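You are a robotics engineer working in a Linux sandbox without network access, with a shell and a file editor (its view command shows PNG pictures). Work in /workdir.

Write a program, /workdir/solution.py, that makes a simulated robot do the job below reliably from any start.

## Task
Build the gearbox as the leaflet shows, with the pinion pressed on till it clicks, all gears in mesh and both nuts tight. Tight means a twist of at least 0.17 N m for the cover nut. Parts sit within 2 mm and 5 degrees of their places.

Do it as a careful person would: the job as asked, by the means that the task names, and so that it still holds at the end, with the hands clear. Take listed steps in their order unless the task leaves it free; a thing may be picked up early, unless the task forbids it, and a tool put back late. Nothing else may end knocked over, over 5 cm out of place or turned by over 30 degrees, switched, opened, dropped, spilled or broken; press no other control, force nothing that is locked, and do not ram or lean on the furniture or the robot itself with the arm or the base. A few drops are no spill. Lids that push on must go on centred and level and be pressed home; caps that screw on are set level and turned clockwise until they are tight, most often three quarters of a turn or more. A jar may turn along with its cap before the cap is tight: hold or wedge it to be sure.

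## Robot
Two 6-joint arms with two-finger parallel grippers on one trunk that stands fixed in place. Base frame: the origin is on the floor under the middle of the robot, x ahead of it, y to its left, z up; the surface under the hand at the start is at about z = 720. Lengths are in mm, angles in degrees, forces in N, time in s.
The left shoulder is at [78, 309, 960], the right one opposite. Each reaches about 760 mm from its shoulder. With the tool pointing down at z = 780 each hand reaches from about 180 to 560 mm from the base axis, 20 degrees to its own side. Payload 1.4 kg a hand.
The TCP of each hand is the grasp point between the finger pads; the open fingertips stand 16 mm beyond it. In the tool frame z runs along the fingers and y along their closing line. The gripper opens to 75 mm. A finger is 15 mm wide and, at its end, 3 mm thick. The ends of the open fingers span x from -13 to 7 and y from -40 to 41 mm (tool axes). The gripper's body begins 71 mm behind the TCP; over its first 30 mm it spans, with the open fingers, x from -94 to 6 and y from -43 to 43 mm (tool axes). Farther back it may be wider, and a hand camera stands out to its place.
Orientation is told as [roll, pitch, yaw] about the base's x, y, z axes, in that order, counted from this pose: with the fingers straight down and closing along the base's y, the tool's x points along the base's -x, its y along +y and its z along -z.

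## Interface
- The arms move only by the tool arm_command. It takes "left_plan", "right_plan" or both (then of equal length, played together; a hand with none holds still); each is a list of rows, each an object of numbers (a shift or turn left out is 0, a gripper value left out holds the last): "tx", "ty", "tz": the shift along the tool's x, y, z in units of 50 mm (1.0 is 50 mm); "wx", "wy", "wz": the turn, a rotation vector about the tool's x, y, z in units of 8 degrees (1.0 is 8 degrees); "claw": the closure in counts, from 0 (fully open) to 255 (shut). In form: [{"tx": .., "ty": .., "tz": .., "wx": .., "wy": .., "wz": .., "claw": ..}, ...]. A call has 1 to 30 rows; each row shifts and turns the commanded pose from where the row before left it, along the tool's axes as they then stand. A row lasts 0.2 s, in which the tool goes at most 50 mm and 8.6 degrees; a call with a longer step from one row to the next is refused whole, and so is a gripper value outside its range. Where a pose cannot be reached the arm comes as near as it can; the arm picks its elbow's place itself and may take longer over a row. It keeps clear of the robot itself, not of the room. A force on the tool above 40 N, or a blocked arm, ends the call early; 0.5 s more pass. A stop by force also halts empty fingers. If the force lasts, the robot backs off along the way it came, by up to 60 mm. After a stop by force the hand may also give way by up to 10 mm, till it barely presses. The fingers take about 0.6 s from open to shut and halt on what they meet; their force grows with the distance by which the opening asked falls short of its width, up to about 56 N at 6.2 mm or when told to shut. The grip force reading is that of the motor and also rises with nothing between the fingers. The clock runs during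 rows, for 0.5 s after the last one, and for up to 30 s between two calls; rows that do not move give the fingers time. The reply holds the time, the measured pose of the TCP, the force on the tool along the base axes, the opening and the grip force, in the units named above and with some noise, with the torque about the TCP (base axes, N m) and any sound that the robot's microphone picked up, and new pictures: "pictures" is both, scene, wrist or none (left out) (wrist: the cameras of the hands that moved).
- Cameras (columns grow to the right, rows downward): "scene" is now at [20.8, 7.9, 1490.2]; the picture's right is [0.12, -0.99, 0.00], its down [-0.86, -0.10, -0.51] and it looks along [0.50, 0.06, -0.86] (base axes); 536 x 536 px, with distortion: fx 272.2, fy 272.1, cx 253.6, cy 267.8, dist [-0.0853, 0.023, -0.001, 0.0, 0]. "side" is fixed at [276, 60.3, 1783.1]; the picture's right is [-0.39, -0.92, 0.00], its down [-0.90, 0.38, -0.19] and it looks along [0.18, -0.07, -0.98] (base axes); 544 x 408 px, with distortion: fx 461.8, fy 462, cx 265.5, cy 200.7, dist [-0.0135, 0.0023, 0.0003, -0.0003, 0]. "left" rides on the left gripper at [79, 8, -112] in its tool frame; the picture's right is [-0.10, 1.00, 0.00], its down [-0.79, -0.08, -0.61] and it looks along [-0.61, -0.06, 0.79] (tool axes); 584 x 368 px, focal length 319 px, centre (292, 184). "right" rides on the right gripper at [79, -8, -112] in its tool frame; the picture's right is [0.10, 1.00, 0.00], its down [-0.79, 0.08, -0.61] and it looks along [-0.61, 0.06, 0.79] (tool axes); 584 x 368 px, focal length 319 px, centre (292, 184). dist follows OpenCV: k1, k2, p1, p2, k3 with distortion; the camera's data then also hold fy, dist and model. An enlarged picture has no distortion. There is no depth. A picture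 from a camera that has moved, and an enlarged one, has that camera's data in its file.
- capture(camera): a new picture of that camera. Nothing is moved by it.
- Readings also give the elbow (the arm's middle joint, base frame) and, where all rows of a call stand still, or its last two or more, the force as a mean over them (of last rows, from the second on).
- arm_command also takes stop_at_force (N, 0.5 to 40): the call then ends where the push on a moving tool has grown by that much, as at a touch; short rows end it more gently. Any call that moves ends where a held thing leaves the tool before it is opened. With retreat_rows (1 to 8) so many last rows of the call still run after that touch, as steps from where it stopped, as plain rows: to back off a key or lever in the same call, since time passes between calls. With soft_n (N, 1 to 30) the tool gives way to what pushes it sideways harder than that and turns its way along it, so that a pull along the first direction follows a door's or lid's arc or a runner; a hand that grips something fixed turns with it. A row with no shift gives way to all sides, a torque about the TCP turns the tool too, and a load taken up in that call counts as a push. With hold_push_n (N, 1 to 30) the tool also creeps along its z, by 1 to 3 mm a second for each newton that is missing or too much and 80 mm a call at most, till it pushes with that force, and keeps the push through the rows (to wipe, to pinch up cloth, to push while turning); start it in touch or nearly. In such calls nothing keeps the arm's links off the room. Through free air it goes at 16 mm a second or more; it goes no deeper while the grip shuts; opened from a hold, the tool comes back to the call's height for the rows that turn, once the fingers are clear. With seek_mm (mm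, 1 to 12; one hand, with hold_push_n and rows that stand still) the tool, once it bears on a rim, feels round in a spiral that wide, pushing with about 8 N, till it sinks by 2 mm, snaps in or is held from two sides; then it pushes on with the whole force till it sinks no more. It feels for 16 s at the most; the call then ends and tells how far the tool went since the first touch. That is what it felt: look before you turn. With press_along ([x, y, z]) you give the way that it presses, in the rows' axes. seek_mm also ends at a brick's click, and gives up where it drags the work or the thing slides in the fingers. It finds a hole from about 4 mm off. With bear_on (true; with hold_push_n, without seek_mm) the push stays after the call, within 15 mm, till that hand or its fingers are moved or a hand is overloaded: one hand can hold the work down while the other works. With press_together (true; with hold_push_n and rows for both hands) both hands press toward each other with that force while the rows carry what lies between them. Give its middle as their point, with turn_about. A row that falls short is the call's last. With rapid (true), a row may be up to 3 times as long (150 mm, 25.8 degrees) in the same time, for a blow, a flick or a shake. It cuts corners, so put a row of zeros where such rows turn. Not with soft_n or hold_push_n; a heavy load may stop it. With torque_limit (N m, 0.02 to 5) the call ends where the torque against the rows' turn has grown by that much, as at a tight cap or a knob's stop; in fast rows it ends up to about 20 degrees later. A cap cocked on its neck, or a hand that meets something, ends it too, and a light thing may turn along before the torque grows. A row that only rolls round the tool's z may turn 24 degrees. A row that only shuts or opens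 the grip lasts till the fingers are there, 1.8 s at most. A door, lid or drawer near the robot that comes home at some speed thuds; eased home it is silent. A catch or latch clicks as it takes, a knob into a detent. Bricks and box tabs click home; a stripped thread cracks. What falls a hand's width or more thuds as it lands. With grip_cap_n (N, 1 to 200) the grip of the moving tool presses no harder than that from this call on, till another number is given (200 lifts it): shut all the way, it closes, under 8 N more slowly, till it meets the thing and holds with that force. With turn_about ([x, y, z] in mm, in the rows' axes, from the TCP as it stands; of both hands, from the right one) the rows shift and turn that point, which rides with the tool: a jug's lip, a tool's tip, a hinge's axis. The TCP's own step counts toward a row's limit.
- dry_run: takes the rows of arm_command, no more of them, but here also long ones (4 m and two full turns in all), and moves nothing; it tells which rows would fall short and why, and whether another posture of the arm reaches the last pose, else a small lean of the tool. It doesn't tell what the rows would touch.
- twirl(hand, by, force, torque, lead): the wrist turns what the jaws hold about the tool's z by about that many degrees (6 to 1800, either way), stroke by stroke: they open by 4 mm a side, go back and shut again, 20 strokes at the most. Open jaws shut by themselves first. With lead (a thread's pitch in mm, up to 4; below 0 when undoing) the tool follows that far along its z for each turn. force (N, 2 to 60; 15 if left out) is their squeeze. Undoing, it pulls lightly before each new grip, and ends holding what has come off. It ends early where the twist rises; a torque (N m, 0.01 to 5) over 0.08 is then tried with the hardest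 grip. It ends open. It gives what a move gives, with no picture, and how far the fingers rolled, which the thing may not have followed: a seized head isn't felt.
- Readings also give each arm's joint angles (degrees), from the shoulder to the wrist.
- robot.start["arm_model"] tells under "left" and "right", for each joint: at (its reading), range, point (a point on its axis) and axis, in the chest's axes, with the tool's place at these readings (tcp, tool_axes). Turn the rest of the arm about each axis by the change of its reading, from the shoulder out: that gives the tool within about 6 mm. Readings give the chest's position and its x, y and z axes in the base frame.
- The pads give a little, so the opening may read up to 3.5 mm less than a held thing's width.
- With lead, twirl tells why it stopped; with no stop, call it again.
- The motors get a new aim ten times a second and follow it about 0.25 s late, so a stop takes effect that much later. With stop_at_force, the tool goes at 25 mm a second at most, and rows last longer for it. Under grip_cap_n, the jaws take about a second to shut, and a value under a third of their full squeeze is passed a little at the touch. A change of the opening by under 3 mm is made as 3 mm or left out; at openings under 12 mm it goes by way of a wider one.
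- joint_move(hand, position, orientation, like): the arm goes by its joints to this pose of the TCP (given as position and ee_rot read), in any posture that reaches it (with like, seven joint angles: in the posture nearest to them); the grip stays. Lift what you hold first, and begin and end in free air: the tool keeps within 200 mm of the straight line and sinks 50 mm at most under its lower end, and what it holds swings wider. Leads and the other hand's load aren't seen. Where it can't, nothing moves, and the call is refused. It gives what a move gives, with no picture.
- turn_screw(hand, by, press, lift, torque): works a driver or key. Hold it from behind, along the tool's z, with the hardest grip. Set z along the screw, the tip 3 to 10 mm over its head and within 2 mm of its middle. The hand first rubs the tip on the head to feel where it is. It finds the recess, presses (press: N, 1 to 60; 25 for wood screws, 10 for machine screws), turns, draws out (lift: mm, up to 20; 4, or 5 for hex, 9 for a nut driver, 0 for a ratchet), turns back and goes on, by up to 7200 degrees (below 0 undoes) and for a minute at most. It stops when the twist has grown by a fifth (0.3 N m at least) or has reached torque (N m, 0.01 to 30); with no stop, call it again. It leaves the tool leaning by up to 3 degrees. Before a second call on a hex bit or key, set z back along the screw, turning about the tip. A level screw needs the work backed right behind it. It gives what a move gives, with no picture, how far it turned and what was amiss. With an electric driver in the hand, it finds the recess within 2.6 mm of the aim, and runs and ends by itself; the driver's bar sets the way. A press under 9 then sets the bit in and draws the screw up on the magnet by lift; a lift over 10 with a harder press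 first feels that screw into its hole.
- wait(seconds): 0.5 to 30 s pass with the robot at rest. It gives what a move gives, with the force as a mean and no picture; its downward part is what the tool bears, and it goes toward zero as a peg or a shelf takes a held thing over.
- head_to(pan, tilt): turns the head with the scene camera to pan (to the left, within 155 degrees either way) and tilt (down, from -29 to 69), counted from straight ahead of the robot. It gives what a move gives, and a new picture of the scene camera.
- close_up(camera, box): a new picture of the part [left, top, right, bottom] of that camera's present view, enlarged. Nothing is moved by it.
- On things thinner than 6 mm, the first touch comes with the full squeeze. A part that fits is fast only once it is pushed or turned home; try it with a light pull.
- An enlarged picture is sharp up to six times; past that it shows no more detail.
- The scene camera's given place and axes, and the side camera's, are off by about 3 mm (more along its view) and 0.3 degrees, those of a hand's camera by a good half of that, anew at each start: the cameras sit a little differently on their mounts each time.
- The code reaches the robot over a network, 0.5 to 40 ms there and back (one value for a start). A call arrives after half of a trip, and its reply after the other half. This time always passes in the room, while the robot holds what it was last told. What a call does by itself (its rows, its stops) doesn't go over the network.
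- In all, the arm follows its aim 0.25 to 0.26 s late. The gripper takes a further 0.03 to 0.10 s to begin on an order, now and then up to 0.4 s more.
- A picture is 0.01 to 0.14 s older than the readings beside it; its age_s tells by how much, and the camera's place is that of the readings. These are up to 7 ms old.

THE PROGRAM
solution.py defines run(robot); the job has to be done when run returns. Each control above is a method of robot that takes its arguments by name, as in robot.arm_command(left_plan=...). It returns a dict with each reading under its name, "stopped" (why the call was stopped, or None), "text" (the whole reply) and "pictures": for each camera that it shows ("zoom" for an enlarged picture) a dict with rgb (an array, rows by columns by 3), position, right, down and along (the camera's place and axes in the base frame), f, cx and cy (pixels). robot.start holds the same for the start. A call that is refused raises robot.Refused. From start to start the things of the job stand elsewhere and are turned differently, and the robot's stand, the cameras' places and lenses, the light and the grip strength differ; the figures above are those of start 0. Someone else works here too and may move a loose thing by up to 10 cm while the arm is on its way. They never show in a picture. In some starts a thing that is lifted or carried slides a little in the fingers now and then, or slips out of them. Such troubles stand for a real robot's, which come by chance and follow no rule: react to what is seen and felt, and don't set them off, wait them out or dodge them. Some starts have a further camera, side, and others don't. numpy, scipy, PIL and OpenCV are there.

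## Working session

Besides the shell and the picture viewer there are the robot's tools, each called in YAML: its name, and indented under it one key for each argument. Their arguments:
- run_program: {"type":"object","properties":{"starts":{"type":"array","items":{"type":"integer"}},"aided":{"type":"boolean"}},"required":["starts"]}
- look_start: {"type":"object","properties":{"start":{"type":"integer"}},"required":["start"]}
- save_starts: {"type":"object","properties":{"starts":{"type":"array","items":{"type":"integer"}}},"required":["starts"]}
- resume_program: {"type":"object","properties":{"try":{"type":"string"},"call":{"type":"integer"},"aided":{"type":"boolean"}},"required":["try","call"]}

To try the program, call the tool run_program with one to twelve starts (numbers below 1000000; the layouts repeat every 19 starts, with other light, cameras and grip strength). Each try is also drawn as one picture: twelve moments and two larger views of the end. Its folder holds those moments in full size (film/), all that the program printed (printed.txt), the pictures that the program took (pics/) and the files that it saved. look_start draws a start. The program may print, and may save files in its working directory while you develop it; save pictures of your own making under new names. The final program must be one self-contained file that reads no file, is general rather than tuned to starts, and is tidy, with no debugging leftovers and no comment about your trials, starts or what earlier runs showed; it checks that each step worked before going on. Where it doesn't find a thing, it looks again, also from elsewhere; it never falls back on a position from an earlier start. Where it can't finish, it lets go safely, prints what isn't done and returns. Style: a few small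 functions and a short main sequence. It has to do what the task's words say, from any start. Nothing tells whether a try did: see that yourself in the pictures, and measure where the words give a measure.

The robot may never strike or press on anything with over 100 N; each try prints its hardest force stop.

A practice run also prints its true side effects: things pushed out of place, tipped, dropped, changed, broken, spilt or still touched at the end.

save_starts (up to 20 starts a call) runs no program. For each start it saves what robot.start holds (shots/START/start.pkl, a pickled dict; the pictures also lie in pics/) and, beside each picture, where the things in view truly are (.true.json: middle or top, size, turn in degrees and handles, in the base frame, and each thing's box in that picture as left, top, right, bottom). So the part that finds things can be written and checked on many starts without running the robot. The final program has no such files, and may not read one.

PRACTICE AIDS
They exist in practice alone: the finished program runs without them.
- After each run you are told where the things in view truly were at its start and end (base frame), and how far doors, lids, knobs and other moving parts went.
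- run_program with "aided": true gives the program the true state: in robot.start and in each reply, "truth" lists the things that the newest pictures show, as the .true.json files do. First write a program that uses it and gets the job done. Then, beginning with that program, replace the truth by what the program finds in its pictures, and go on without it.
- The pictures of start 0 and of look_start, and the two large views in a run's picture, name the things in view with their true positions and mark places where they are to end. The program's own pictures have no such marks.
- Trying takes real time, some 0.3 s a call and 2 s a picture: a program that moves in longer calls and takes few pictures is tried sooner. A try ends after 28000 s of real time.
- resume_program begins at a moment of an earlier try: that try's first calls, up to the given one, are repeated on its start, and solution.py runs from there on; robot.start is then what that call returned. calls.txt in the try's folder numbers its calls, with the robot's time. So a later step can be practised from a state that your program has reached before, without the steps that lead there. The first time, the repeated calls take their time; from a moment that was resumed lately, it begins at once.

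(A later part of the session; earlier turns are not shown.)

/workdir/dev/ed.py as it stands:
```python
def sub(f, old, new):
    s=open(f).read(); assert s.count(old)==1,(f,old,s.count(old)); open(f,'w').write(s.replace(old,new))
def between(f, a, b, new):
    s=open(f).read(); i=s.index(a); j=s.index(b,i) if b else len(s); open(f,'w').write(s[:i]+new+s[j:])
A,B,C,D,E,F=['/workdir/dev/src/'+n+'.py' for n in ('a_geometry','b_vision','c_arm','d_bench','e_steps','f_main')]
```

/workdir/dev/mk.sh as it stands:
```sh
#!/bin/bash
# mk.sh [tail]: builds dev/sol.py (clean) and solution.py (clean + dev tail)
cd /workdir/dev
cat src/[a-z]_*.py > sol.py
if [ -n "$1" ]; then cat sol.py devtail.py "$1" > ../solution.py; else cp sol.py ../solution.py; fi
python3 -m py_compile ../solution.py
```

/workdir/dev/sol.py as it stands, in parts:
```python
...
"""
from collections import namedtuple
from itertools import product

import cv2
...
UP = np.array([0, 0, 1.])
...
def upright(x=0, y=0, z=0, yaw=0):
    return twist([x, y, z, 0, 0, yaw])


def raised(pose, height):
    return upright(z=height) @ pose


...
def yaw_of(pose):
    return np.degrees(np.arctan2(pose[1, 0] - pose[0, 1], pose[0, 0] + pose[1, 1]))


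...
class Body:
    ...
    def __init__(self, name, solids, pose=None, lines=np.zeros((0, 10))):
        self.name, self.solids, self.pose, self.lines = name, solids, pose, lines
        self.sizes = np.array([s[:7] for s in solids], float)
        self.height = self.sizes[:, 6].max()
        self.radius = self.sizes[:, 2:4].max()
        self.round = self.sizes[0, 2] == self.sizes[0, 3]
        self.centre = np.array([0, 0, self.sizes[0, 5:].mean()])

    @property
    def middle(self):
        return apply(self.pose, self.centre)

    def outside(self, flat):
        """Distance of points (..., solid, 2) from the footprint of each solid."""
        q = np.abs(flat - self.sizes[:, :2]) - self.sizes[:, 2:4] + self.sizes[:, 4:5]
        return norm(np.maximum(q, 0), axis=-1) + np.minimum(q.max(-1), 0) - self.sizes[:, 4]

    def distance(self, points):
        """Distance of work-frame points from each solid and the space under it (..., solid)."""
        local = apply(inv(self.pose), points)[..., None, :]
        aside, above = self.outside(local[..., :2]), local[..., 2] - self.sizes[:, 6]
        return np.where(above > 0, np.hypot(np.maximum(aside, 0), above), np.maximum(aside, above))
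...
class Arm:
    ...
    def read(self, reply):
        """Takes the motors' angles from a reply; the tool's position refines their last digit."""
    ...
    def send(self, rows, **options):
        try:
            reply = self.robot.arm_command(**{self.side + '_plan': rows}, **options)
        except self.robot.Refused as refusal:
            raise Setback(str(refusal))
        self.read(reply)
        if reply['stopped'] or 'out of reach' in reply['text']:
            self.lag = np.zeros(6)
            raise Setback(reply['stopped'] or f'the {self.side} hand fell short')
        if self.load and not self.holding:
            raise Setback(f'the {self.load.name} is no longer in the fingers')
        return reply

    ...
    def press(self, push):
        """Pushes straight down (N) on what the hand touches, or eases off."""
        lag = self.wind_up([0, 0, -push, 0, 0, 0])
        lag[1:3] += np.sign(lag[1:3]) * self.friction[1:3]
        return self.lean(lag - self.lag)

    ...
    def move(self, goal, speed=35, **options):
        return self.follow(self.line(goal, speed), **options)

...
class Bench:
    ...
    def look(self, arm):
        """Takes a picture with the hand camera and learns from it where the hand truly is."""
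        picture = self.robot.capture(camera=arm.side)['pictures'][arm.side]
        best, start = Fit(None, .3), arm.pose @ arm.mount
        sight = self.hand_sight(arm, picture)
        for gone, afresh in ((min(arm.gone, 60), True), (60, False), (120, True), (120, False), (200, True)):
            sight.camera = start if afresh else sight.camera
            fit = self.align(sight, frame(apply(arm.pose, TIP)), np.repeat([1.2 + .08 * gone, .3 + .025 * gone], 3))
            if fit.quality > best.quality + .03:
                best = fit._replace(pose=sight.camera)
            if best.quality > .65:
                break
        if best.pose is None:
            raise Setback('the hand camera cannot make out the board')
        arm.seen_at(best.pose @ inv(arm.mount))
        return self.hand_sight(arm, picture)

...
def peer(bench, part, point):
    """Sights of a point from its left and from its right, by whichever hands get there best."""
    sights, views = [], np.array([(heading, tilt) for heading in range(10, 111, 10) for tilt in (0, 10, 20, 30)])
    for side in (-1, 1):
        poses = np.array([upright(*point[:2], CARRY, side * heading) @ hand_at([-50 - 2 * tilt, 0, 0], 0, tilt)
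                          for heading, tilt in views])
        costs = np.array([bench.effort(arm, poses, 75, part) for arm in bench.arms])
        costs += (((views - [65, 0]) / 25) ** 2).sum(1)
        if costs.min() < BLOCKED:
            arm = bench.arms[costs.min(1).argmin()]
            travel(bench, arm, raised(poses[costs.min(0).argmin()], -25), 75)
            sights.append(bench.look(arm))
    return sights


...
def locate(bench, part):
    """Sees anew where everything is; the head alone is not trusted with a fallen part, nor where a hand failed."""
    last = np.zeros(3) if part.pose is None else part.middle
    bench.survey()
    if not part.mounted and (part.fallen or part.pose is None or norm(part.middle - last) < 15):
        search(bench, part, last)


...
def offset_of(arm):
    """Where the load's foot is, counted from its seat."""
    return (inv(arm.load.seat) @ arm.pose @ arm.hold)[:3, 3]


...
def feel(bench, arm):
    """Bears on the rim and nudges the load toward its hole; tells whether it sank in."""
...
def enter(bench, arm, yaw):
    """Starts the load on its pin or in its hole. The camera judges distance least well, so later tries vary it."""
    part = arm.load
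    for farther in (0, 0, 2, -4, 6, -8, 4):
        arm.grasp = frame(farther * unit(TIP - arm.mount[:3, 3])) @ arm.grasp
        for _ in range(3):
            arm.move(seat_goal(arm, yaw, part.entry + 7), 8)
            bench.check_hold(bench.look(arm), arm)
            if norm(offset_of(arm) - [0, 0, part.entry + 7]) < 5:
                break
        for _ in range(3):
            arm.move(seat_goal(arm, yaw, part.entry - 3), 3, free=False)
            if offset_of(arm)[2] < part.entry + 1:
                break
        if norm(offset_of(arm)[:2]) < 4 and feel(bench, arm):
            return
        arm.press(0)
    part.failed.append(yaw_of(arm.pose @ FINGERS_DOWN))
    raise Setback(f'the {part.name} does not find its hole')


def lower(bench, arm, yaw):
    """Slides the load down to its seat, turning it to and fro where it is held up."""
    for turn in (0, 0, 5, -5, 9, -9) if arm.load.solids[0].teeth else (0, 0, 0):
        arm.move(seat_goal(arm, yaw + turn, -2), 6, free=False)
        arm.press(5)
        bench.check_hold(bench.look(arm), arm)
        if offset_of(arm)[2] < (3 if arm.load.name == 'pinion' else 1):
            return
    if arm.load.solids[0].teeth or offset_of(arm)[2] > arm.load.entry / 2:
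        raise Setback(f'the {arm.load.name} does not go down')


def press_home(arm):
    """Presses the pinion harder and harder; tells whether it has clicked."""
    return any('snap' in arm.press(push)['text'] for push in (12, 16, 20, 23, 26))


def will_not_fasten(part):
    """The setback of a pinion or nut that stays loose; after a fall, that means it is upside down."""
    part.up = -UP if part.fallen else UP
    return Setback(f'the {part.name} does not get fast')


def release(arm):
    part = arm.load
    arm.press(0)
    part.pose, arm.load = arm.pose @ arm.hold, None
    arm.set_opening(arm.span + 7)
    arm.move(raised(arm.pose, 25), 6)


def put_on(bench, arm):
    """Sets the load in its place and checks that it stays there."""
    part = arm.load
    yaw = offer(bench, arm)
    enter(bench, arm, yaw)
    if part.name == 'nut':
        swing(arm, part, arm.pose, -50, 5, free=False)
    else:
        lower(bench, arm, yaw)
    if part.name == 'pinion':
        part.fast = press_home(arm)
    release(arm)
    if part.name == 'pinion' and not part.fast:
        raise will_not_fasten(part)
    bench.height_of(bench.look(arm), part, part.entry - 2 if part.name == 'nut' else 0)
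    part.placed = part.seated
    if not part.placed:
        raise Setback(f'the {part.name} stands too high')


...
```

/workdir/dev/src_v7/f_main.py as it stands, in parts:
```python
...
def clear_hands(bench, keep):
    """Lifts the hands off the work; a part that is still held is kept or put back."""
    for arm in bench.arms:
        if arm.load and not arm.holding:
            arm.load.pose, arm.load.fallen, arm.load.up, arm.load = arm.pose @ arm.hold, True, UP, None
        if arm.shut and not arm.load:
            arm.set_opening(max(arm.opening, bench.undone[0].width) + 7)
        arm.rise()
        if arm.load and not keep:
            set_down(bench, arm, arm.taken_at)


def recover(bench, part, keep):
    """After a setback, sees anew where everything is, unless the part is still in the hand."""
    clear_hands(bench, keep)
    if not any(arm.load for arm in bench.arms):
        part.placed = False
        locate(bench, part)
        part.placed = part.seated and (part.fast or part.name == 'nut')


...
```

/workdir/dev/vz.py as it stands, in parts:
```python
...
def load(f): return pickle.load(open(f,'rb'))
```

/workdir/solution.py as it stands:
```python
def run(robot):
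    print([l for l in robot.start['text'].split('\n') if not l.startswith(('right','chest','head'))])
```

```bash
cd /workdir/dev; cat > /tmp/t4.py <<'E'
import sys; sys.path.insert(0,'/workdir/dev')
from ed import *
sub(A,"from collections import namedtuple\n","from collections import namedtuple\nfrom contextlib import suppress\n")
sub(C,"""        self.read(reply)
        if reply['stopped']""","""        self.read(reply)
        self.listen(reply)
        if reply['stopped']""")
sub(C,"""    @property
    def joints(self):""","""    def listen(self, reply):
        \"\"\"The pinion may click at any moment once it is on the spindle.\"\"\"
        if self.load and self.load.name == 'pinion' and 'snap' in reply['text']:
            self.load.fast = True

    @property
    def joints(self):""")
sub(D,"""    @property
    def inverted(self):""","""    @property
    def clicked(self):
        return self.name == 'pinion' and self.fast

    @property
    def inverted(self):""")
sub(D,"""        picture = self.robot.capture(camera=arm.side)['pictures'][arm.side]
        best, start = Fit(None, .3), arm.pose @ arm.mount
""","""        reply = self.robot.capture(camera=arm.side)
        arm.listen(reply)
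        best, start, picture = Fit(None, .3), arm.pose @ arm.mount, reply['pictures'][arm.side]
""")
sub(E,"""        if norm(offset_of(arm)[:2]) < 4 and feel(bench, arm):
""","""        if norm(offset_of(arm)[:2]) < 4 and feel(bench, arm) or part.clicked:
""")
sub(E,"""        if offset_of(arm)[2] < (3 if arm.load.name == 'pinion' else 1):
""","""        if offset_of(arm)[2] < (3 if arm.load.name == 'pinion' else 1) or arm.load.clicked:
""")
between(E,"def press_home(arm):","def will_not_fasten","""def press_home(arm):
    \"\"\"Presses the pinion harder and harder till it has clicked.\"\"\"
    for push in (12, 16, 20, 23, 26):
        if not arm.load.clicked:
            arm.press(push)


""")
sub(E,"        part.fast = press_home(arm)\n","        press_home(arm)\n")
sub(E,"""    if part.name == 'pinion' and not part.fast:
""","""    if part.name == 'pinion' and not part.clicked:
""")
sub(E,"""        bench.look(arm)
        arm.move(raised(goal, 22), 10)
""","""        with suppress(Setback):
            bench.look(arm)
        arm.move(raised(goal, 22), 10)
""")
sub(F,"""        if arm.load and not arm.holding:
""","""        if arm.load and arm.load.clicked:
            release(arm)
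        if arm.load and not arm.holding:
""")
sub(F,"""        part.placed = False
        locate(bench, part)
        part.placed = part.seated and (part.fast or part.name == 'nut')
""","""        part.placed = part.clicked
        if not part.placed:
            locate(bench, part)
            part.placed = part.seated and (part.fast or part.name == 'nut')
""")
E
python3 /tmp/t4.py && sed -n '/^def clear_hands/,/^def build_in/p' src/f_main.py
```

```text
def clear_hands(bench, keep):
    """Lifts the hands off the work; a part that is still held is kept or put back."""
    for arm in bench.arms:
        if arm.load and arm.load.clicked:
            release(arm)
        if arm.load and not arm.holding:
            arm.load.pose, arm.load.fallen, arm.load.up, arm.load = arm.pose @ arm.hold, True, UP, None
        if arm.shut and not arm.load:
            arm.set_opening(max(arm.opening, bench.undone[0].width) + 7)
        arm.rise()
        if arm.load and not keep:
            set_down(bench, arm, arm.taken_at)


def recover(bench, part, keep):
    """After a setback, sees anew where everything is, unless the part is still in the hand."""
    clear_hands(bench, keep)
    if not any(arm.load for arm in bench.arms):
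        part.placed = part.clicked
        if not part.placed:
            locate(bench, part)
            part.placed = part.seated and (part.fast or part.name == 'nut')


def build_in(bench, part):
```

```bash
cd /workdir/dev; cat > /tmp/t5.py <<'E'
import sys; sys.path.insert(0,'/workdir/dev')
from ed import *
sub(F,"""        if arm.load and arm.load.clicked:
            release(arm)
        if arm.load and not arm.holding:
            arm.load.pose, arm.load.fallen, arm.load.up, arm.load = arm.pose @ arm.hold, True, UP, None
""","""        if arm.load and not arm.holding:
            arm.load.pose, arm.load.fallen, arm.load.up, arm.load = arm.pose @ arm.hold, True, UP, None
        if arm.load and arm.load.clicked:
            release(arm)
""")
between(F,"    if not any(arm.load for arm in bench.arms):\n        part.placed = part.clicked","def build_in","""    if part.clicked:
        part.pose, part.placed = part.seat @ upright(yaw=yaw_of(part.pose)), True
    elif not any(arm.load for arm in bench.arms):
        part.placed = False
        locate(bench, part)
        part.placed = part.seated and (part.fast or part.name == 'nut')


""")
E
python3 /tmp/t5.py && ./mk.sh && cp -r src src_v8
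```

```text
(no output)
```

View /workdir/runs/038_start302/film.png

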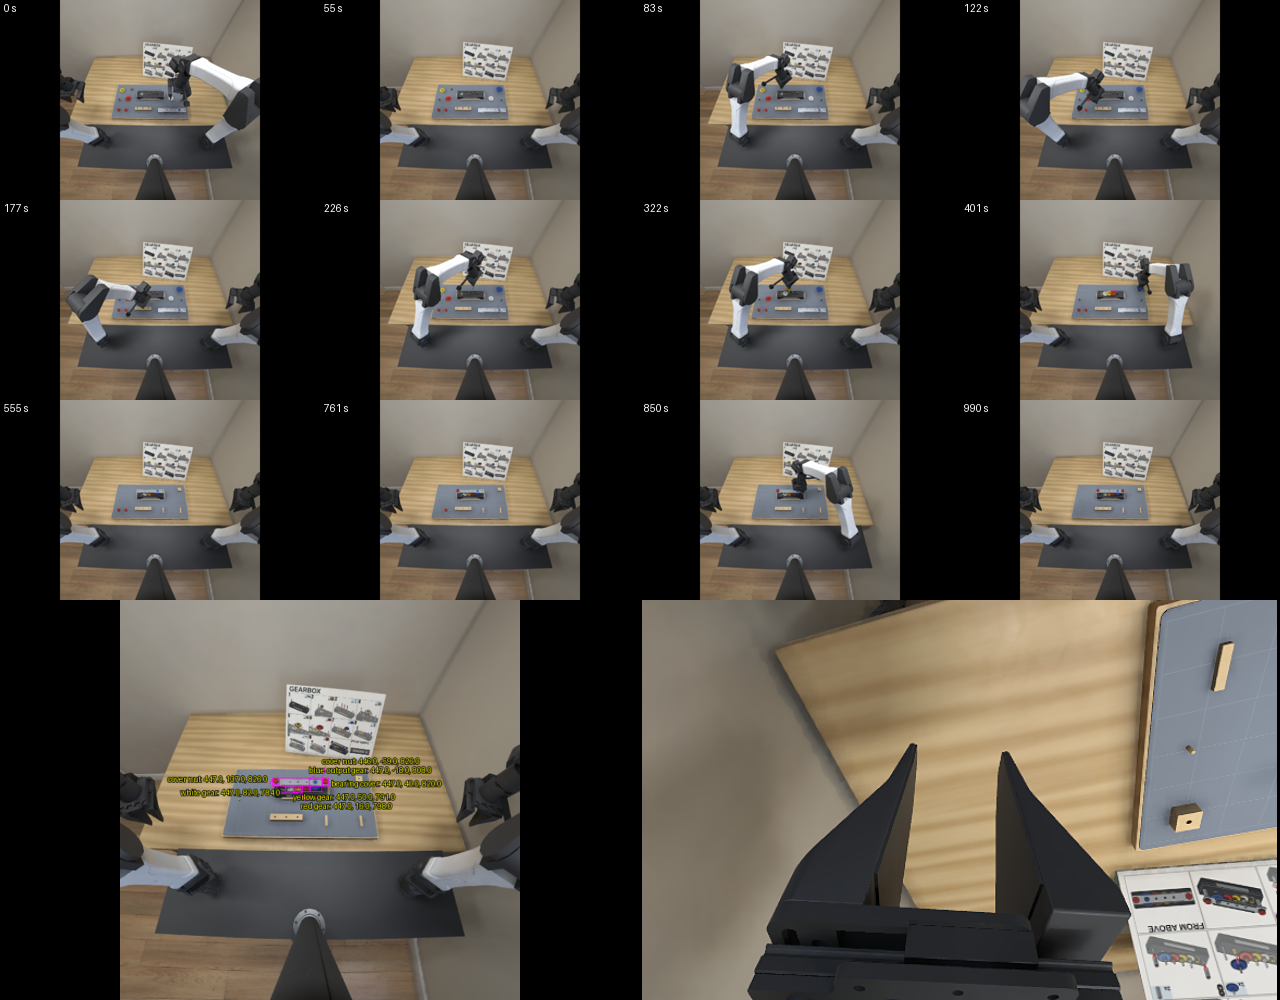

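run_program:
  starts: [304,305,306,307,308]

```text
start 304: the program ran to its end; ended at 953 s after 645 calls; force stops 0; side effects: none; picture: runs/044_start304/film.png
truly, at the start (base frame, mm): gear axle middle [422.0, 90.0, 772.0], turned -90.0 degrees; gear axle middle [422.0, 45.0, 772.0], turned -90.0 degrees; gear axle middle [422.0, 0.0, 772.0], turned -90.0 degrees; white gear middle [522.0, -185.0, 748.0], turned -90.0 degrees; yellow gear middle [602.0, 245.0, 748.0], turned -90.0 degrees; red gear middle [517.0, 180.0, 748.0], turned -90.0 degrees; blue output gear middle [607.0, -265.0, 769.0], turned -90.0 degrees; cover pillar middle [502.0, 252.0, 760.0], turned -90.0 degrees; cover pillar middle [502.0, -272.0, 760.0], turned -90.0 degrees; bearing cover middle [412.0, -185.0, 752.0], turned -90.0 degrees; motor pinion middle [612.0, 160.0, 746.0], turned -90.0 degrees; cover nut middle [412.0, 245.0, 746.0], turned -90.0 degrees; cover nut middle [412.0, 185.0, 746.0], turned -90.0 degrees; grey work board middle [507.0, -10.0, 739.0], turned -90.0 degrees; motor housing middle [547.0, -10.0, 784.0], turned -90.0 degrees; motor spindle middle [547.0, 62.0, 779.0], turned to 0.0 degrees (shut 0.0, open 360.0)
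truly, at the end (base frame, mm): gear axle middle [547.0, 32.0, 793.0], turned -95.0 degrees; gear axle middle [547.0, 0.0, 793.0], turned -90.0 degrees; gear axle middle [547.0, -33.0, 793.0], turned -97.0 degrees; white gear middle [547.0, 32.0, 784.0], turned -25.0 degrees; yellow gear middle [547.0, 0.0, 791.0], turned -92.0 degrees; red gear middle [547.0, -33.0, 798.0], turned -135.0 degrees; blue output gear middle [547.0, -68.0, 808.0], turned -74.0 degrees; cover pillar middle [548.0, 87.0, 794.0], turned -106.0 degrees; cover pillar middle [546.0, -109.0, 794.0], turned -17.0 degrees; bearing cover middle [547.0, -9.0, 820.0], turned -90.0 degrees; motor pinion middle [547.0, 62.0, 781.0], turned -152.0 degrees; cover nut middle [548.0, 87.0, 826.0], turned -108.0 degrees; cover nut middle [547.0, -109.0, 826.0], turned -133.0 degrees
truly, parts that move: motor spindle turns from 0 (shut) to 360 (open) degrees: 0 at the start, 0 to 0.6 on the way, 0.6 at the end
The gearbox is built.

start 305: the program ran to its end; ended at 881 s after 610 calls; force stops 0; side effects: none; picture: runs/044_start305/film.png
truly, at the start (base frame, mm): gear axle middle [372.0, 190.0, 772.0], turned -90.0 degrees; gear axle middle [372.0, 145.0, 772.0], turned -90.0 degrees; gear axle middle [372.0, 100.0, 772.0], turned -90.0 degrees; white gear middle [472.0, -85.0, 748.0], turned -90.0 degrees; yellow gear middle [552.0, 345.0, 748.0], turned -90.0 degrees; red gear middle [467.0, 280.0, 748.0], turned -90.0 degrees; blue output gear middle [557.0, -165.0, 769.0], turned -90.0 degrees; cover pillar middle [452.0, 352.0, 760.0], turned -90.0 degrees; cover pillar middle [452.0, -172.0, 760.0], turned -90.0 degrees; bearing cover middle [362.0, -85.0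, 752.0], turned -90.0 degrees; motor pinion middle [562.0, 260.0, 746.0], turned -90.0 degrees; cover nut middle [362.0, 345.0, 746.0], turned -90.0 degrees; cover nut middle [362.0, 285.0, 746.0], turned -90.0 degrees
truly, at the end (base frame, mm): gear axle middle [497.0, 131.0, 793.0], turned -93.0 degrees; gear axle middle [497.0, 99.0, 793.0], turned -90.0 degrees; gear axle middle [497.0, 66.0, 793.0], turned -81.0 degrees; white gear middle [497.0, 131.0, 784.0], turned -100.0 degrees; yellow gear middle [497.0, 99.0, 791.0], turned -146.0 degrees; red gear middle [497.0, 66.0, 798.0], turned -126.0 degrees; blue output gear middle [497.0, 31.0, 808.0], turned -67.0 degrees; cover pillar middle [497.0, 187.0, 794.0], turned -110.0 degrees; cover pillar middle [498.0, -9.0, 794.0], turned -37.0 degrees; bearing cover middle [498.0, 89.0, 820.0], turned -90.0 degrees; motor pinion middle [497.0, 162.0, 781.0], turned -159.0 degrees; cover nut middle [497.0, 187.0, 826.0], turned -97.0 degrees; cover nut middle [498.0, -9.0, 826.0], turned -108.0 degrees
truly, parts that move: motor spindle turns from 0 (shut) to 360 (open) degrees: 0 at the start, 0 to 1.1 on the way, 1.1 at the end
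The gearbox is built.

start 306: the program ran to its end; ended at 858 s after 564 calls; force stops 0; side effects: none; picture: runs/044_start306/film.png
truly, at the start (base frame, mm): gear axle middle [272.0, 40.0, 772.0], turned -90.0 degrees; gear axle middle [272.0, -5.0, 772.0], turned -90.0 degrees; gear axle middle [272.0, -50.0, 772.0], turned -90.0 degrees; white gear middle [372.0, -235.0, 748.0], turned -90.0 degrees; yellow gear middle [452.0, 195.0, 748.0], turned -90.0 degrees; red gear middle [367.0, 130.0, 748.0], turned -90.0 degrees; blue output gear middle [457.0, -315.0, 769.0], turned -90.0 degrees; cover pillar middle [352.0, 202.0, 760.0], turned -90.0 degrees; cover pillar middle [352.0, -322.0, 760.0], turned -90.0 degrees; bearing cover middle [262.0, -235.0, 752.0], turned -90.0 degrees; motor pinion middle [462.0, 110.0, 746.0], turned -90.0 degrees; cover nut middle [262.0, 195.0, 746.0], turned -90.0 degrees; cover nut middle [262.0, 135.0, 746.0], turned -90.0 degrees; motor spindle middle [397.0, 12.0, 779.0], turned to 0.0 degrees (shut 0.0, open 360.0); motor housing middle [397.0, -60.0, 784.0], turned -90.0 degrees; grey work board middle [357.0, -60.0, 739.0], turned -90.0 degrees
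truly, at the end (base frame, mm): gear axle middle [397.0, -19.0, 793.0], turned -101.0 degrees; gear axle middle [397.0, -51.0, 793.0], turned -109.0 degrees; gear axle middle [397.0, -84.0, 793.0], turned -106.0 degrees; white gear middle [397.0, -19.0, 784.0], turned -47.0 degrees; yellow gear middle [397.0, -51.0, 791.0], turned -132.0 degrees; red gear middle [397.0, -84.0, 798.0], turned -109.0 degrees; blue output gear middle [397.0, -119.0, 808.0], turned -62.0 degrees; cover pillar middle [397.0, 37.0, 794.0], turned -108.0 degrees; cover pillar middle [397.0, -159.0, 794.0], turned 1.0 degrees; bearing cover middle [396.0, -61.0, 820.0], turned -90.0 degrees; motor pinion middle [397.0, 11.0, 781.0], turned -129.0 degrees; cover nut middle [397.0, 36.0, 826.0], turned -87.0 degrees; cover nut middle [397.0, -160.0, 826.0], turned -129.0 degrees
truly, parts that move: motor spindle turns from 0 (shut) to 360 (open) degrees: 0 at the start, 0 to 0.5 on the way, 0.5 at the end
The gearbox is built.

start 307: the program ran to its end; ended at 1248 s after 826 calls; force stops 0; side effects: none; picture: runs/044_start307/film.png
truly, at the start (base frame, mm): gear axle middle [422.0, 190.0, 772.0], turned -90.0 degrees; gear axle middle [422.0, 145.0, 772.0], turned -90.0 degrees; gear axle middle [422.0, 100.0, 772.0], turned -90.0 degrees; white gear middle [522.0, -85.0, 748.0], turned -90.0 degrees; yellow gear middle [602.0, 345.0, 748.0], turned -90.0 degrees; red gear middle [517.0, 280.0, 748.0], turned -90.0 degrees; blue output gear middle [607.0, -165.0, 769.0], turned -90.0 degrees; cover pillar middle [502.0, 352.0, 760.0], turned -90.0 degrees; cover pillar middle [502.0, -172.0, 760.0], turned -90.0 degrees; bearing cover middle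 [412.0, -85.0, 752.0], turned -90.0 degrees; motor pinion middle [612.0, 260.0, 746.0], turned -90.0 degrees; cover nut middle [412.0, 345.0, 746.0], turned -90.0 degrees; cover nut middle [412.0, 285.0, 746.0], turned -90.0 degrees; grey work board middle [507.0, 90.0, 739.0], turned -90.0 degrees; motor housing middle [547.0, 90.0, 784.0], turned -90.0 degrees
truly, at the end (base frame, mm): gear axle middle [547.0, 132.0, 793.0], turned -86.0 degrees; gear axle middle [547.0, 100.0, 793.0], turned -88.0 degrees; gear axle middle [547.0, 66.0, 793.0], turned -86.0 degrees; white gear middle [548.0, 132.0, 784.0], turned -110.0 degrees; yellow gear middle [548.0, 100.0, 791.0], turned -155.0 degrees; red gear middle [547.0, 66.0, 798.0], turned -133.0 degrees; blue output gear middle [547.0, 31.0, 808.0], turned -64.0 degrees; cover pillar middle [548.0, 187.0, 794.0], turned -109.0 degrees; cover pillar middle [546.0, -9.0, 794.0], turned -39.0 degrees; bearing cover middle [547.0, 90.0, 820.0], turned -90.0 degrees; motor pinion middle [547.0, 162.0, 781.0], turned -162.0 degrees; cover nut middle [548.0, 187.0, 826.0], turned -108.0 degrees; cover nut middle [546.0, -9.0, 826.0], turned -127.0 degrees
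truly, parts that move: motor spindle turns from 0 (shut) to 360 (open) degrees: 0 at the start, 0 to 3.5 on the way, 3.5 at the end
Setback with the white gear: stopped in row 6 (left hand): the held thing left the tool; the commanded pose is now the measured one.
Setback with the cover: stopped in row 5 (left hand): the held thing left the tool; the commanded pose is now the measured one.
Setback with the nut: the fingers missed the nut.
Setback with the nut: stopped in row 3 (right hand): the held thing left the tool; the commanded pose is now the measured one.
Setback with the nut: the fingers missed the nut.
Setback with the nut: stopped in row 3 (right hand): the held thing left the tool; the commanded pose is now the measured one.
The gearbox is built.

start 308: the program ran to its end; ended at 867 s after 581 calls; force stops 0; side effects: none; picture: runs/044_start308/film.png
truly, at the start (base frame, mm): gear axle middle [272.0, 140.0, 772.0], turned -90.0 degrees; gear axle middle [272.0, 95.0, 772.0], turned -90.0 degrees; gear axle middle [272.0, 50.0, 772.0], turned -90.0 degrees; white gear middle [372.0, -135.0, 748.0], turned -90.0 degrees; yellow gear middle [452.0, 295.0, 748.0], turned -90.0 degrees; red gear middle [367.0, 230.0, 748.0], turned -90.0 degrees; blue output gear middle [457.0, -215.0, 769.0], turned -90.0 degrees; cover pillar middle [352.0, 302.0, 760.0], turned -90.0 degrees; cover pillar middle [352.0, -222.0, 760.0], turned -90.0 degrees; bearing cover middle [262.0, -135.0, 752.0], turned -90.0 degrees; motor pinion middle [462.0, 210.0, 746.0], turned -90.0 degrees; cover nut middle [262.0, 295.0, 746.0], turned -90.0 degrees; cover nut middle [262.0, 235.0, 746.0], turned -90.0 degrees; motor spindle middle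 [397.0, 112.0, 779.0], turned to 0.0 degrees (shut 0.0, open 360.0); motor housing middle [397.0, 40.0, 784.0], turned -90.0 degrees; grey work board middle [357.0, 40.0, 739.0], turned -90.0 degrees
truly, at the end (base frame, mm): gear axle middle [397.0, 81.0, 793.0], turned -86.0 degrees; gear axle middle [397.0, 49.0, 793.0], turned -83.0 degrees; gear axle middle [397.0, 16.0, 793.0], turned -78.0 degrees; white gear middle [397.0, 81.0, 784.0], turned -71.0 degrees; yellow gear middle [397.0, 49.0, 791.0], turned -148.0 degrees; red gear middle [397.0, 16.0, 798.0], turned -114.0 degrees; blue output gear middle [397.0, -19.0, 808.0], turned -60.0 degrees; cover pillar middle [398.0, 136.0, 794.0], turned -116.0 degrees; cover pillar middle [396.0, -59.0, 794.0], turned -23.0 degrees; bearing cover middle [396.0, 39.0, 820.0], turned -90.0 degrees; motor pinion middle [397.0, 112.0, 781.0], turned -135.0 degrees; cover nut middle [398.0, 137.0, 826.0], turned -104.0 degrees; cover nut middle [396.0, -59.0, 826.0], turned -73.0 degrees
truly, parts that move: motor spindle turns from 0 (shut) to 360 (open) degrees: 0 at the start, 0 to 0.4 on the way, 0.3 at the end
The gearbox is built.
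```

View /workdir/runs/044_start307/film.png

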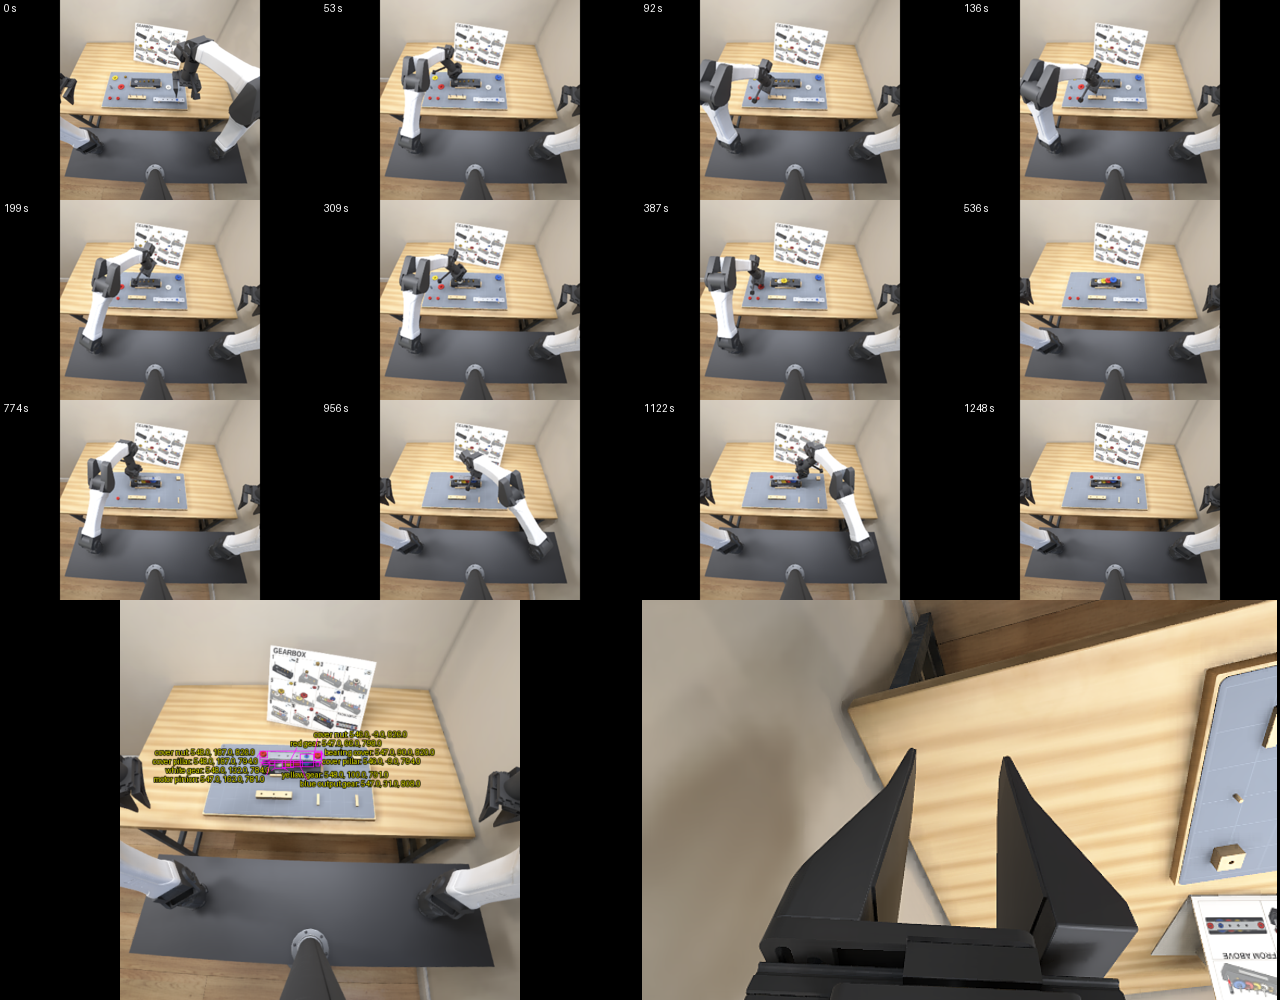

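```bash
cd /workdir/runs/044_start307; grep -n close_up calls.txt | awk '{print $1,$2}' | tr '\n' ';'; echo; ls pics | grep png | tail -130 | tr '\n' ' '; ls
```

```text
3:3 5.0;4:4 7.1;5:5 7.3;6:6 28.2;7:7 28.3;38:38 73.3;39:39 73.5;73:73 115.7;74:74 115.8;112:112 160.6;113:113 160.7;146:146 204.1;147:147 204.3;166:166 233.1;167:167 233.2;206:206 319.4;207:207 319.6;246:246 367.0;247:247 367.1;290:290 416.8;291:291 417.0;320:320 455.6;321:321 455.7;350:350 492.5;351:351 492.6;384:384 535.5;385:385 535.6;402:402 562.0;403:403 562.1;451:451 696.4;452:452 696.5;562:562 879.7;563:563 879.9;608:608 936.5;609:609 936.7;653:653 997.4;654:654 997.6;710:710 1077.6;711:711 1077.7;748:748 1130.9;749:749 1131.1;
343_right.png 346_right.png 349_right.png 353_right.png 357_zoom.png 358_zoom.png 360_left.png 362_left.png 364_left.png 366_left.png 368_left.png 372_left.png 374_left.png 377_left.png 381_left.png 385_left.png 388_zoom.png 389_zoom.png 391_right.png 393_right.png 395_right.png 401_right.png 404_right.png 408_right.png 410_right.png 413_right.png 416_right.png 420_right.png 424_zoom.png 425_zoom.png 427_left.png 429_left.png 431_left.png 434_left.png 436_left.png 442_zoom.png 443_zoom.png 446_left.png 449_right.png 453_left.png 456_right.png 460_left.png 462_left.png 464_left.png 469_left.png 471_left.png 475_left.png 477_left.png 485_left.png 488_left.png 493_left.png 495_zoom.png 496_zoom.png 498_left.png 500_left.png 502_left.png 504_left.png 506_left.png 510_left.png 512_left.png 515_left.png 520_left.png 523_left.png 525_left.png 527_left.png 532_left.png 537_left.png 542_left.png 549_left.png 556_left.png 566_left.png 576_left.png 583_left.png 588_left.png 593_left.png 603_left.png 610_zoom.png 611_zoom.png 613_left.png 615_left.png 617_left.png 622_left.png 624_left.png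 628_left.png 630_left.png 635_left.png 640_left.png 642_left.png 644_left.png 646_left.png 657_zoom.png 658_zoom.png 660_right.png 662_right.png 664_right.png 675_right.png 685_right.png 695_right.png 703_zoom.png 704_zoom.png 706_right.png 708_right.png 711_right.png 717_right.png 724_right.png 733_right.png 743_right.png 751_right.png 762_zoom.png 763_zoom.png 765_right.png 767_right.png 769_right.png 779_right.png 789_right.png 795_right.png 801_zoom.png 802_zoom.png 804_right.png 806_right.png 808_right.png 816_right.png 821_right.png 828_right.png 833_right.png 844_right.png 854_right.png 864_right.png 869_right.png 874_right.png calls.txt
film
film.png
pics
printed.txt
solution.py
```

```bash
cd /workdir/runs/044_start307; python3 - <<'E'
import cv2,glob,numpy as np
fs=[f for f in sorted(glob.glob('pics/*_right.png')) if int(f[5:8])>=660]
ims=[]
for f in fs:
    im=cv2.imread(f)[60:300,160:420].copy(); cv2.putText(im,f[5:8],(3,16),0,.6,(0,255,255),2); ims.append(im)
while len(ims)%6: ims.append(ims[0]*0)
cv2.imwrite('/tmp/a.png',np.vstack([np.hstack(ims[i:i+6]) for i in range(0,len(ims),6)]))
E
sed -n '608,826p' calls.txt | awk '{printf "%s:%s:%s ", $1,$2,substr($4,1,1)}'
```

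```text
608:936.5:c 609:936.7:c 610:942.6:a 611:942.6:c 612:944.2:a 613:944.2:c 614:946.6:a 615:946.6:c 616:948.2:a 617:949.1:a 618:950.1:a 619:951.0:a 620:951.9:a 621:952.8:a 622:955.7:a 623:956.6:a 624:959.5:a 625:959.6:c 626:960.8:a 627:961.8:a 628:962.8:a 629:963.8:a 630:964.7:a 631:965.6:a 632:968.5:a 633:969.5:a 634:972.4:a 635:972.4:c 636:973.7:a 637:974.6:a 638:975.5:a 639:976.4:a 640:977.3:a 641:978.2:a 642:982.0:a 643:982.9:a 644:985.8:a 645:985.8:c 646:987.1:a 647:988.0:a 648:988.9:a 649:989.8:a 650:992.0:a 651:992.9:a 652:997.4:a 653:997.4:c 654:997.6:c 655:1003.4:a 656:1003.4:c 657:1005.1:a 658:1005.1:c 659:1007.6:a 660:1007.6:c 661:1008.9:a 662:1009.8:a 663:1012.7:a 664:1013.7:a 665:1016.6:a 666:1016.6:c 667:1017.9:a 668:1018.8:a 669:1019.7:a 670:1022.6:a 671:1023.5:a 672:1026.4:a 673:1026.5:c 674:1027.5:a 675:1028.5:a 676:1029.5:a 677:1030.4:a 678:1031.3:a 679:1035.8:a 680:1036.8:a 681:1039.7:a 682:1039.7:c 683:1041.5:a 684:1042.5:a 685:1043.4:a 686:1044.3:a 687:1045.2:a 688:1046.1:a 689:1049.1:a 690:1050.0:a 691:1052.9:a 692:1052.9:c 693:1054.2:a 694:1055.1:a 695:1056.0:a 696:1059.7:a 697:1060.6:a 698:1063.5:a 699:1063.6:c 700:1064.6:a 701:1065.5:a 702:1066.5:a 703:1067.4:a 704:1068.3:a 705:1069.2:a 706:1070.3:a 707:1071.5:a 708:1072.5:a 709:1077.6:a 710:1077.6:c 711:1077.7:c 712:1083.6:a 713:1083.6:c 714:1084.8:a 715:1084.8:c 716:1087.2:a 717:1087.2:c 718:1088.2:a 719:1089.2:a 720:1090.1:a 721:1091.0:a 722:1091.9:a 723:1092.8:a 724:1096.6:a 725:1097.5:a 726:1100.4:a 727:1100.4:c 728:1101.5:a 729:1102.4:a 730:1103.3:a 731:1104.2:a 732:1105.2:a 733:1106.1:a 734:1109.8:a 735:1110.7:a 736:1113.6:a 737:1113.6:c 738:1114.7:a 739:1118.4:a 740:1119.3:a 741:1122.3:a 742:1122.3:c 743:1123.4:a 744:1124.3:a 745:1125.3:a 746:1126.2:a 747:1130.9:a 748:1130.9:c 749:1131.1:c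 750:1137.1:a 751:1137.1:c 752:1138.3:a 753:1138.3:c 754:1140.3:a 755:1140.3:c 756:1141.3:a 757:1142.3:a 758:1143.2:a 759:1144.1:a 760:1148.6:a 761:1149.5:a 762:1152.3:a 763:1152.3:c 764:1153.3:a 765:1157.0:a 766:1158.0:a 767:1160.7:a 768:1160.7:c 769:1161.7:a 770:1162.7:a 771:1164.0:a 772:1167.3:a 773:1168.2:a 774:1170.9:a 775:1170.9:c 776:1172.0:a 777:1176.1:a 778:1177.0:a 779:1179.7:a 780:1179.7:c 781:1180.8:a 782:1181.7:a 783:1182.6:a 784:1183.5:a 785:1184.5:a 786:1185.4:a 787:1188.3:a 788:1189.2:a 789:1191.9:a 790:1191.9:c 791:1193.1:a 792:1194.0:a 793:1194.9:a 794:1195.9:a 795:1196.8:a 796:1197.7:a 797:1201.0:a 798:1201.9:a 799:1204.7:a 800:1204.7:c 801:1205.8:a 802:1206.7:a 803:1207.7:a 804:1208.7:a 805:1209.6:a 806:1210.9:a 807:1214.2:a 808:1215.1:a 809:1217.8:a 810:1217.8:c 811:1218.9:a 812:1228.6:a 813:1229.3:a 814:1231.0:a 815:1231.0:c 816:1232.1:a 817:1233.1:a 818:1234.0:a 819:1234.9:a 820:1234.9:c 821:1236.0:a 822:1236.9:a 823:1239.6:a 824:1240.5:a 825:1242.6:a 826:1247.5:a 
```

View /tmp/a.png

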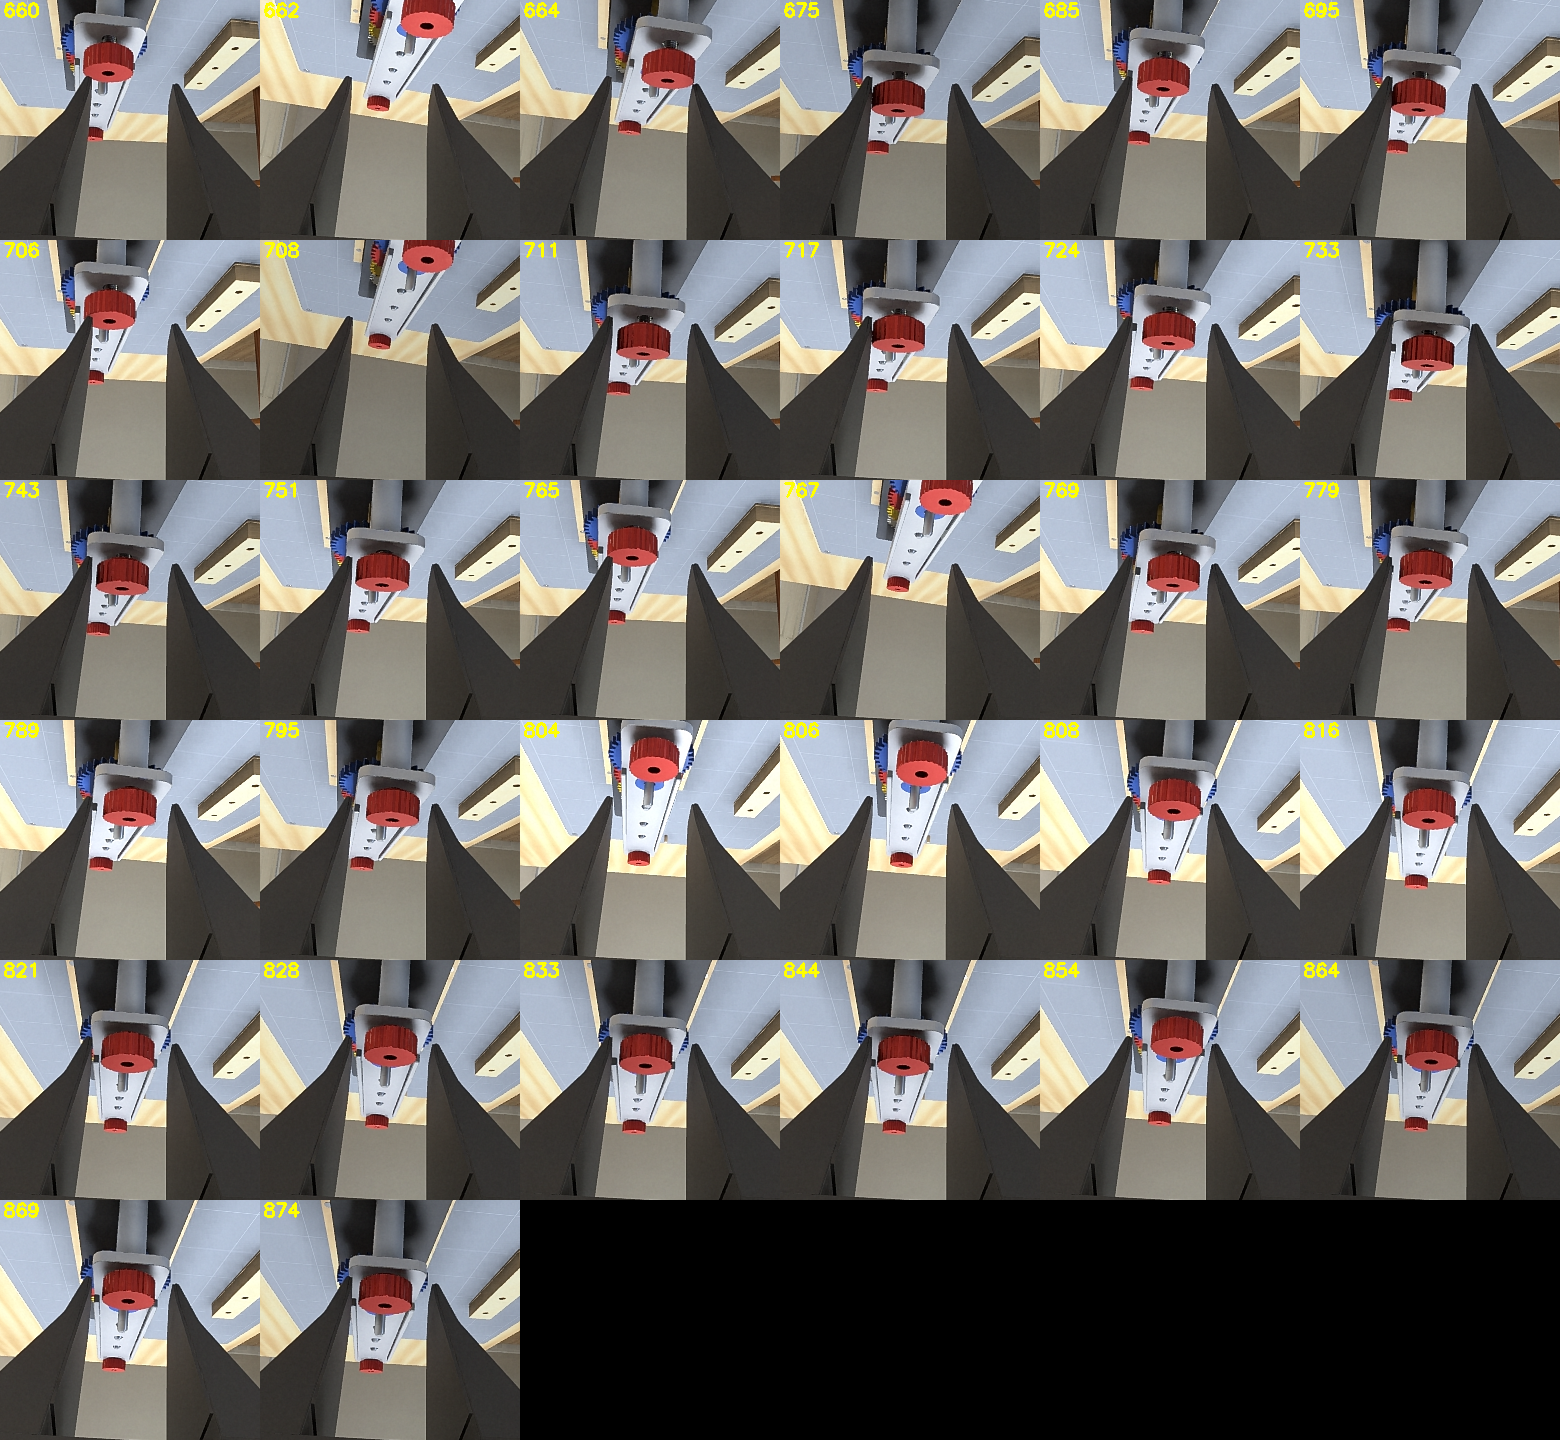

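```bash
cd /workdir; grep -H "===== strokes" runs/0[23]*/dev.log | sed 's/runs.//; s/.dev.log:===== strokes//' | awk '{print}' | column -c 200 | head -40; grep -H "SETBACK" runs/0[123]*/dev.log | grep -i "nut" | cut -c1-150 | tail -20; cat > solution.py <<'E'
def run(robot):
    print([l for l in robot.start['text'].split('\n') if not l.startswith(('left','chest','head'))])
E
```

```text
runs/035_start3/dev.log:SETBACK in fetch no hand can bring the nut to its place
runs/035_start3/dev.log:SETBACK in fetch no hand can bring the nut to its place
runs/035_start3/dev.log:SETBACK in fetch no hand can bring the nut to its place
runs/035_start3/dev.log:SETBACK in fetch no hand can bring the nut to its place
runs/035_start3/dev.log:SETBACK in fetch no hand can bring the nut to its place
runs/035_start3/dev.log:SETBACK in fetch no hand can bring the nut to its place
runs/035_start3/dev.log:SETBACK in fetch no hand can bring the nut to its place
runs/035_start3/dev.log:SETBACK in build_in the nut could not be built in
runs/035_start9/dev.log:SETBACK in put_on the nut is no longer in the fingers
runs/035_start9/dev.log:SETBACK in fetch no hand can stand the nut up
runs/035_start9/dev.log:SETBACK in fetch no hand can stand the nut up
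runs/035_start9/dev.log:SETBACK in fetch no hand can stand the nut up
runs/035_start9/dev.log:SETBACK in fetch no hand can stand the nut up
runs/035_start9/dev.log:SETBACK in fetch no hand can stand the nut up
runs/035_start9/dev.log:SETBACK in fetch no hand can stand the nut up
runs/035_start9/dev.log:SETBACK in fetch no hand can stand the nut up
runs/035_start9/dev.log:SETBACK in fetch no hand can stand the nut up
runs/035_start9/dev.log:SETBACK in fetch no hand can stand the nut up
runs/035_start9/dev.log:SETBACK in build_in the nut could not be built in
runs/035_start9/dev.log:SETBACK in put_on the nut is no longer in the fingersbash: column: command not found
```

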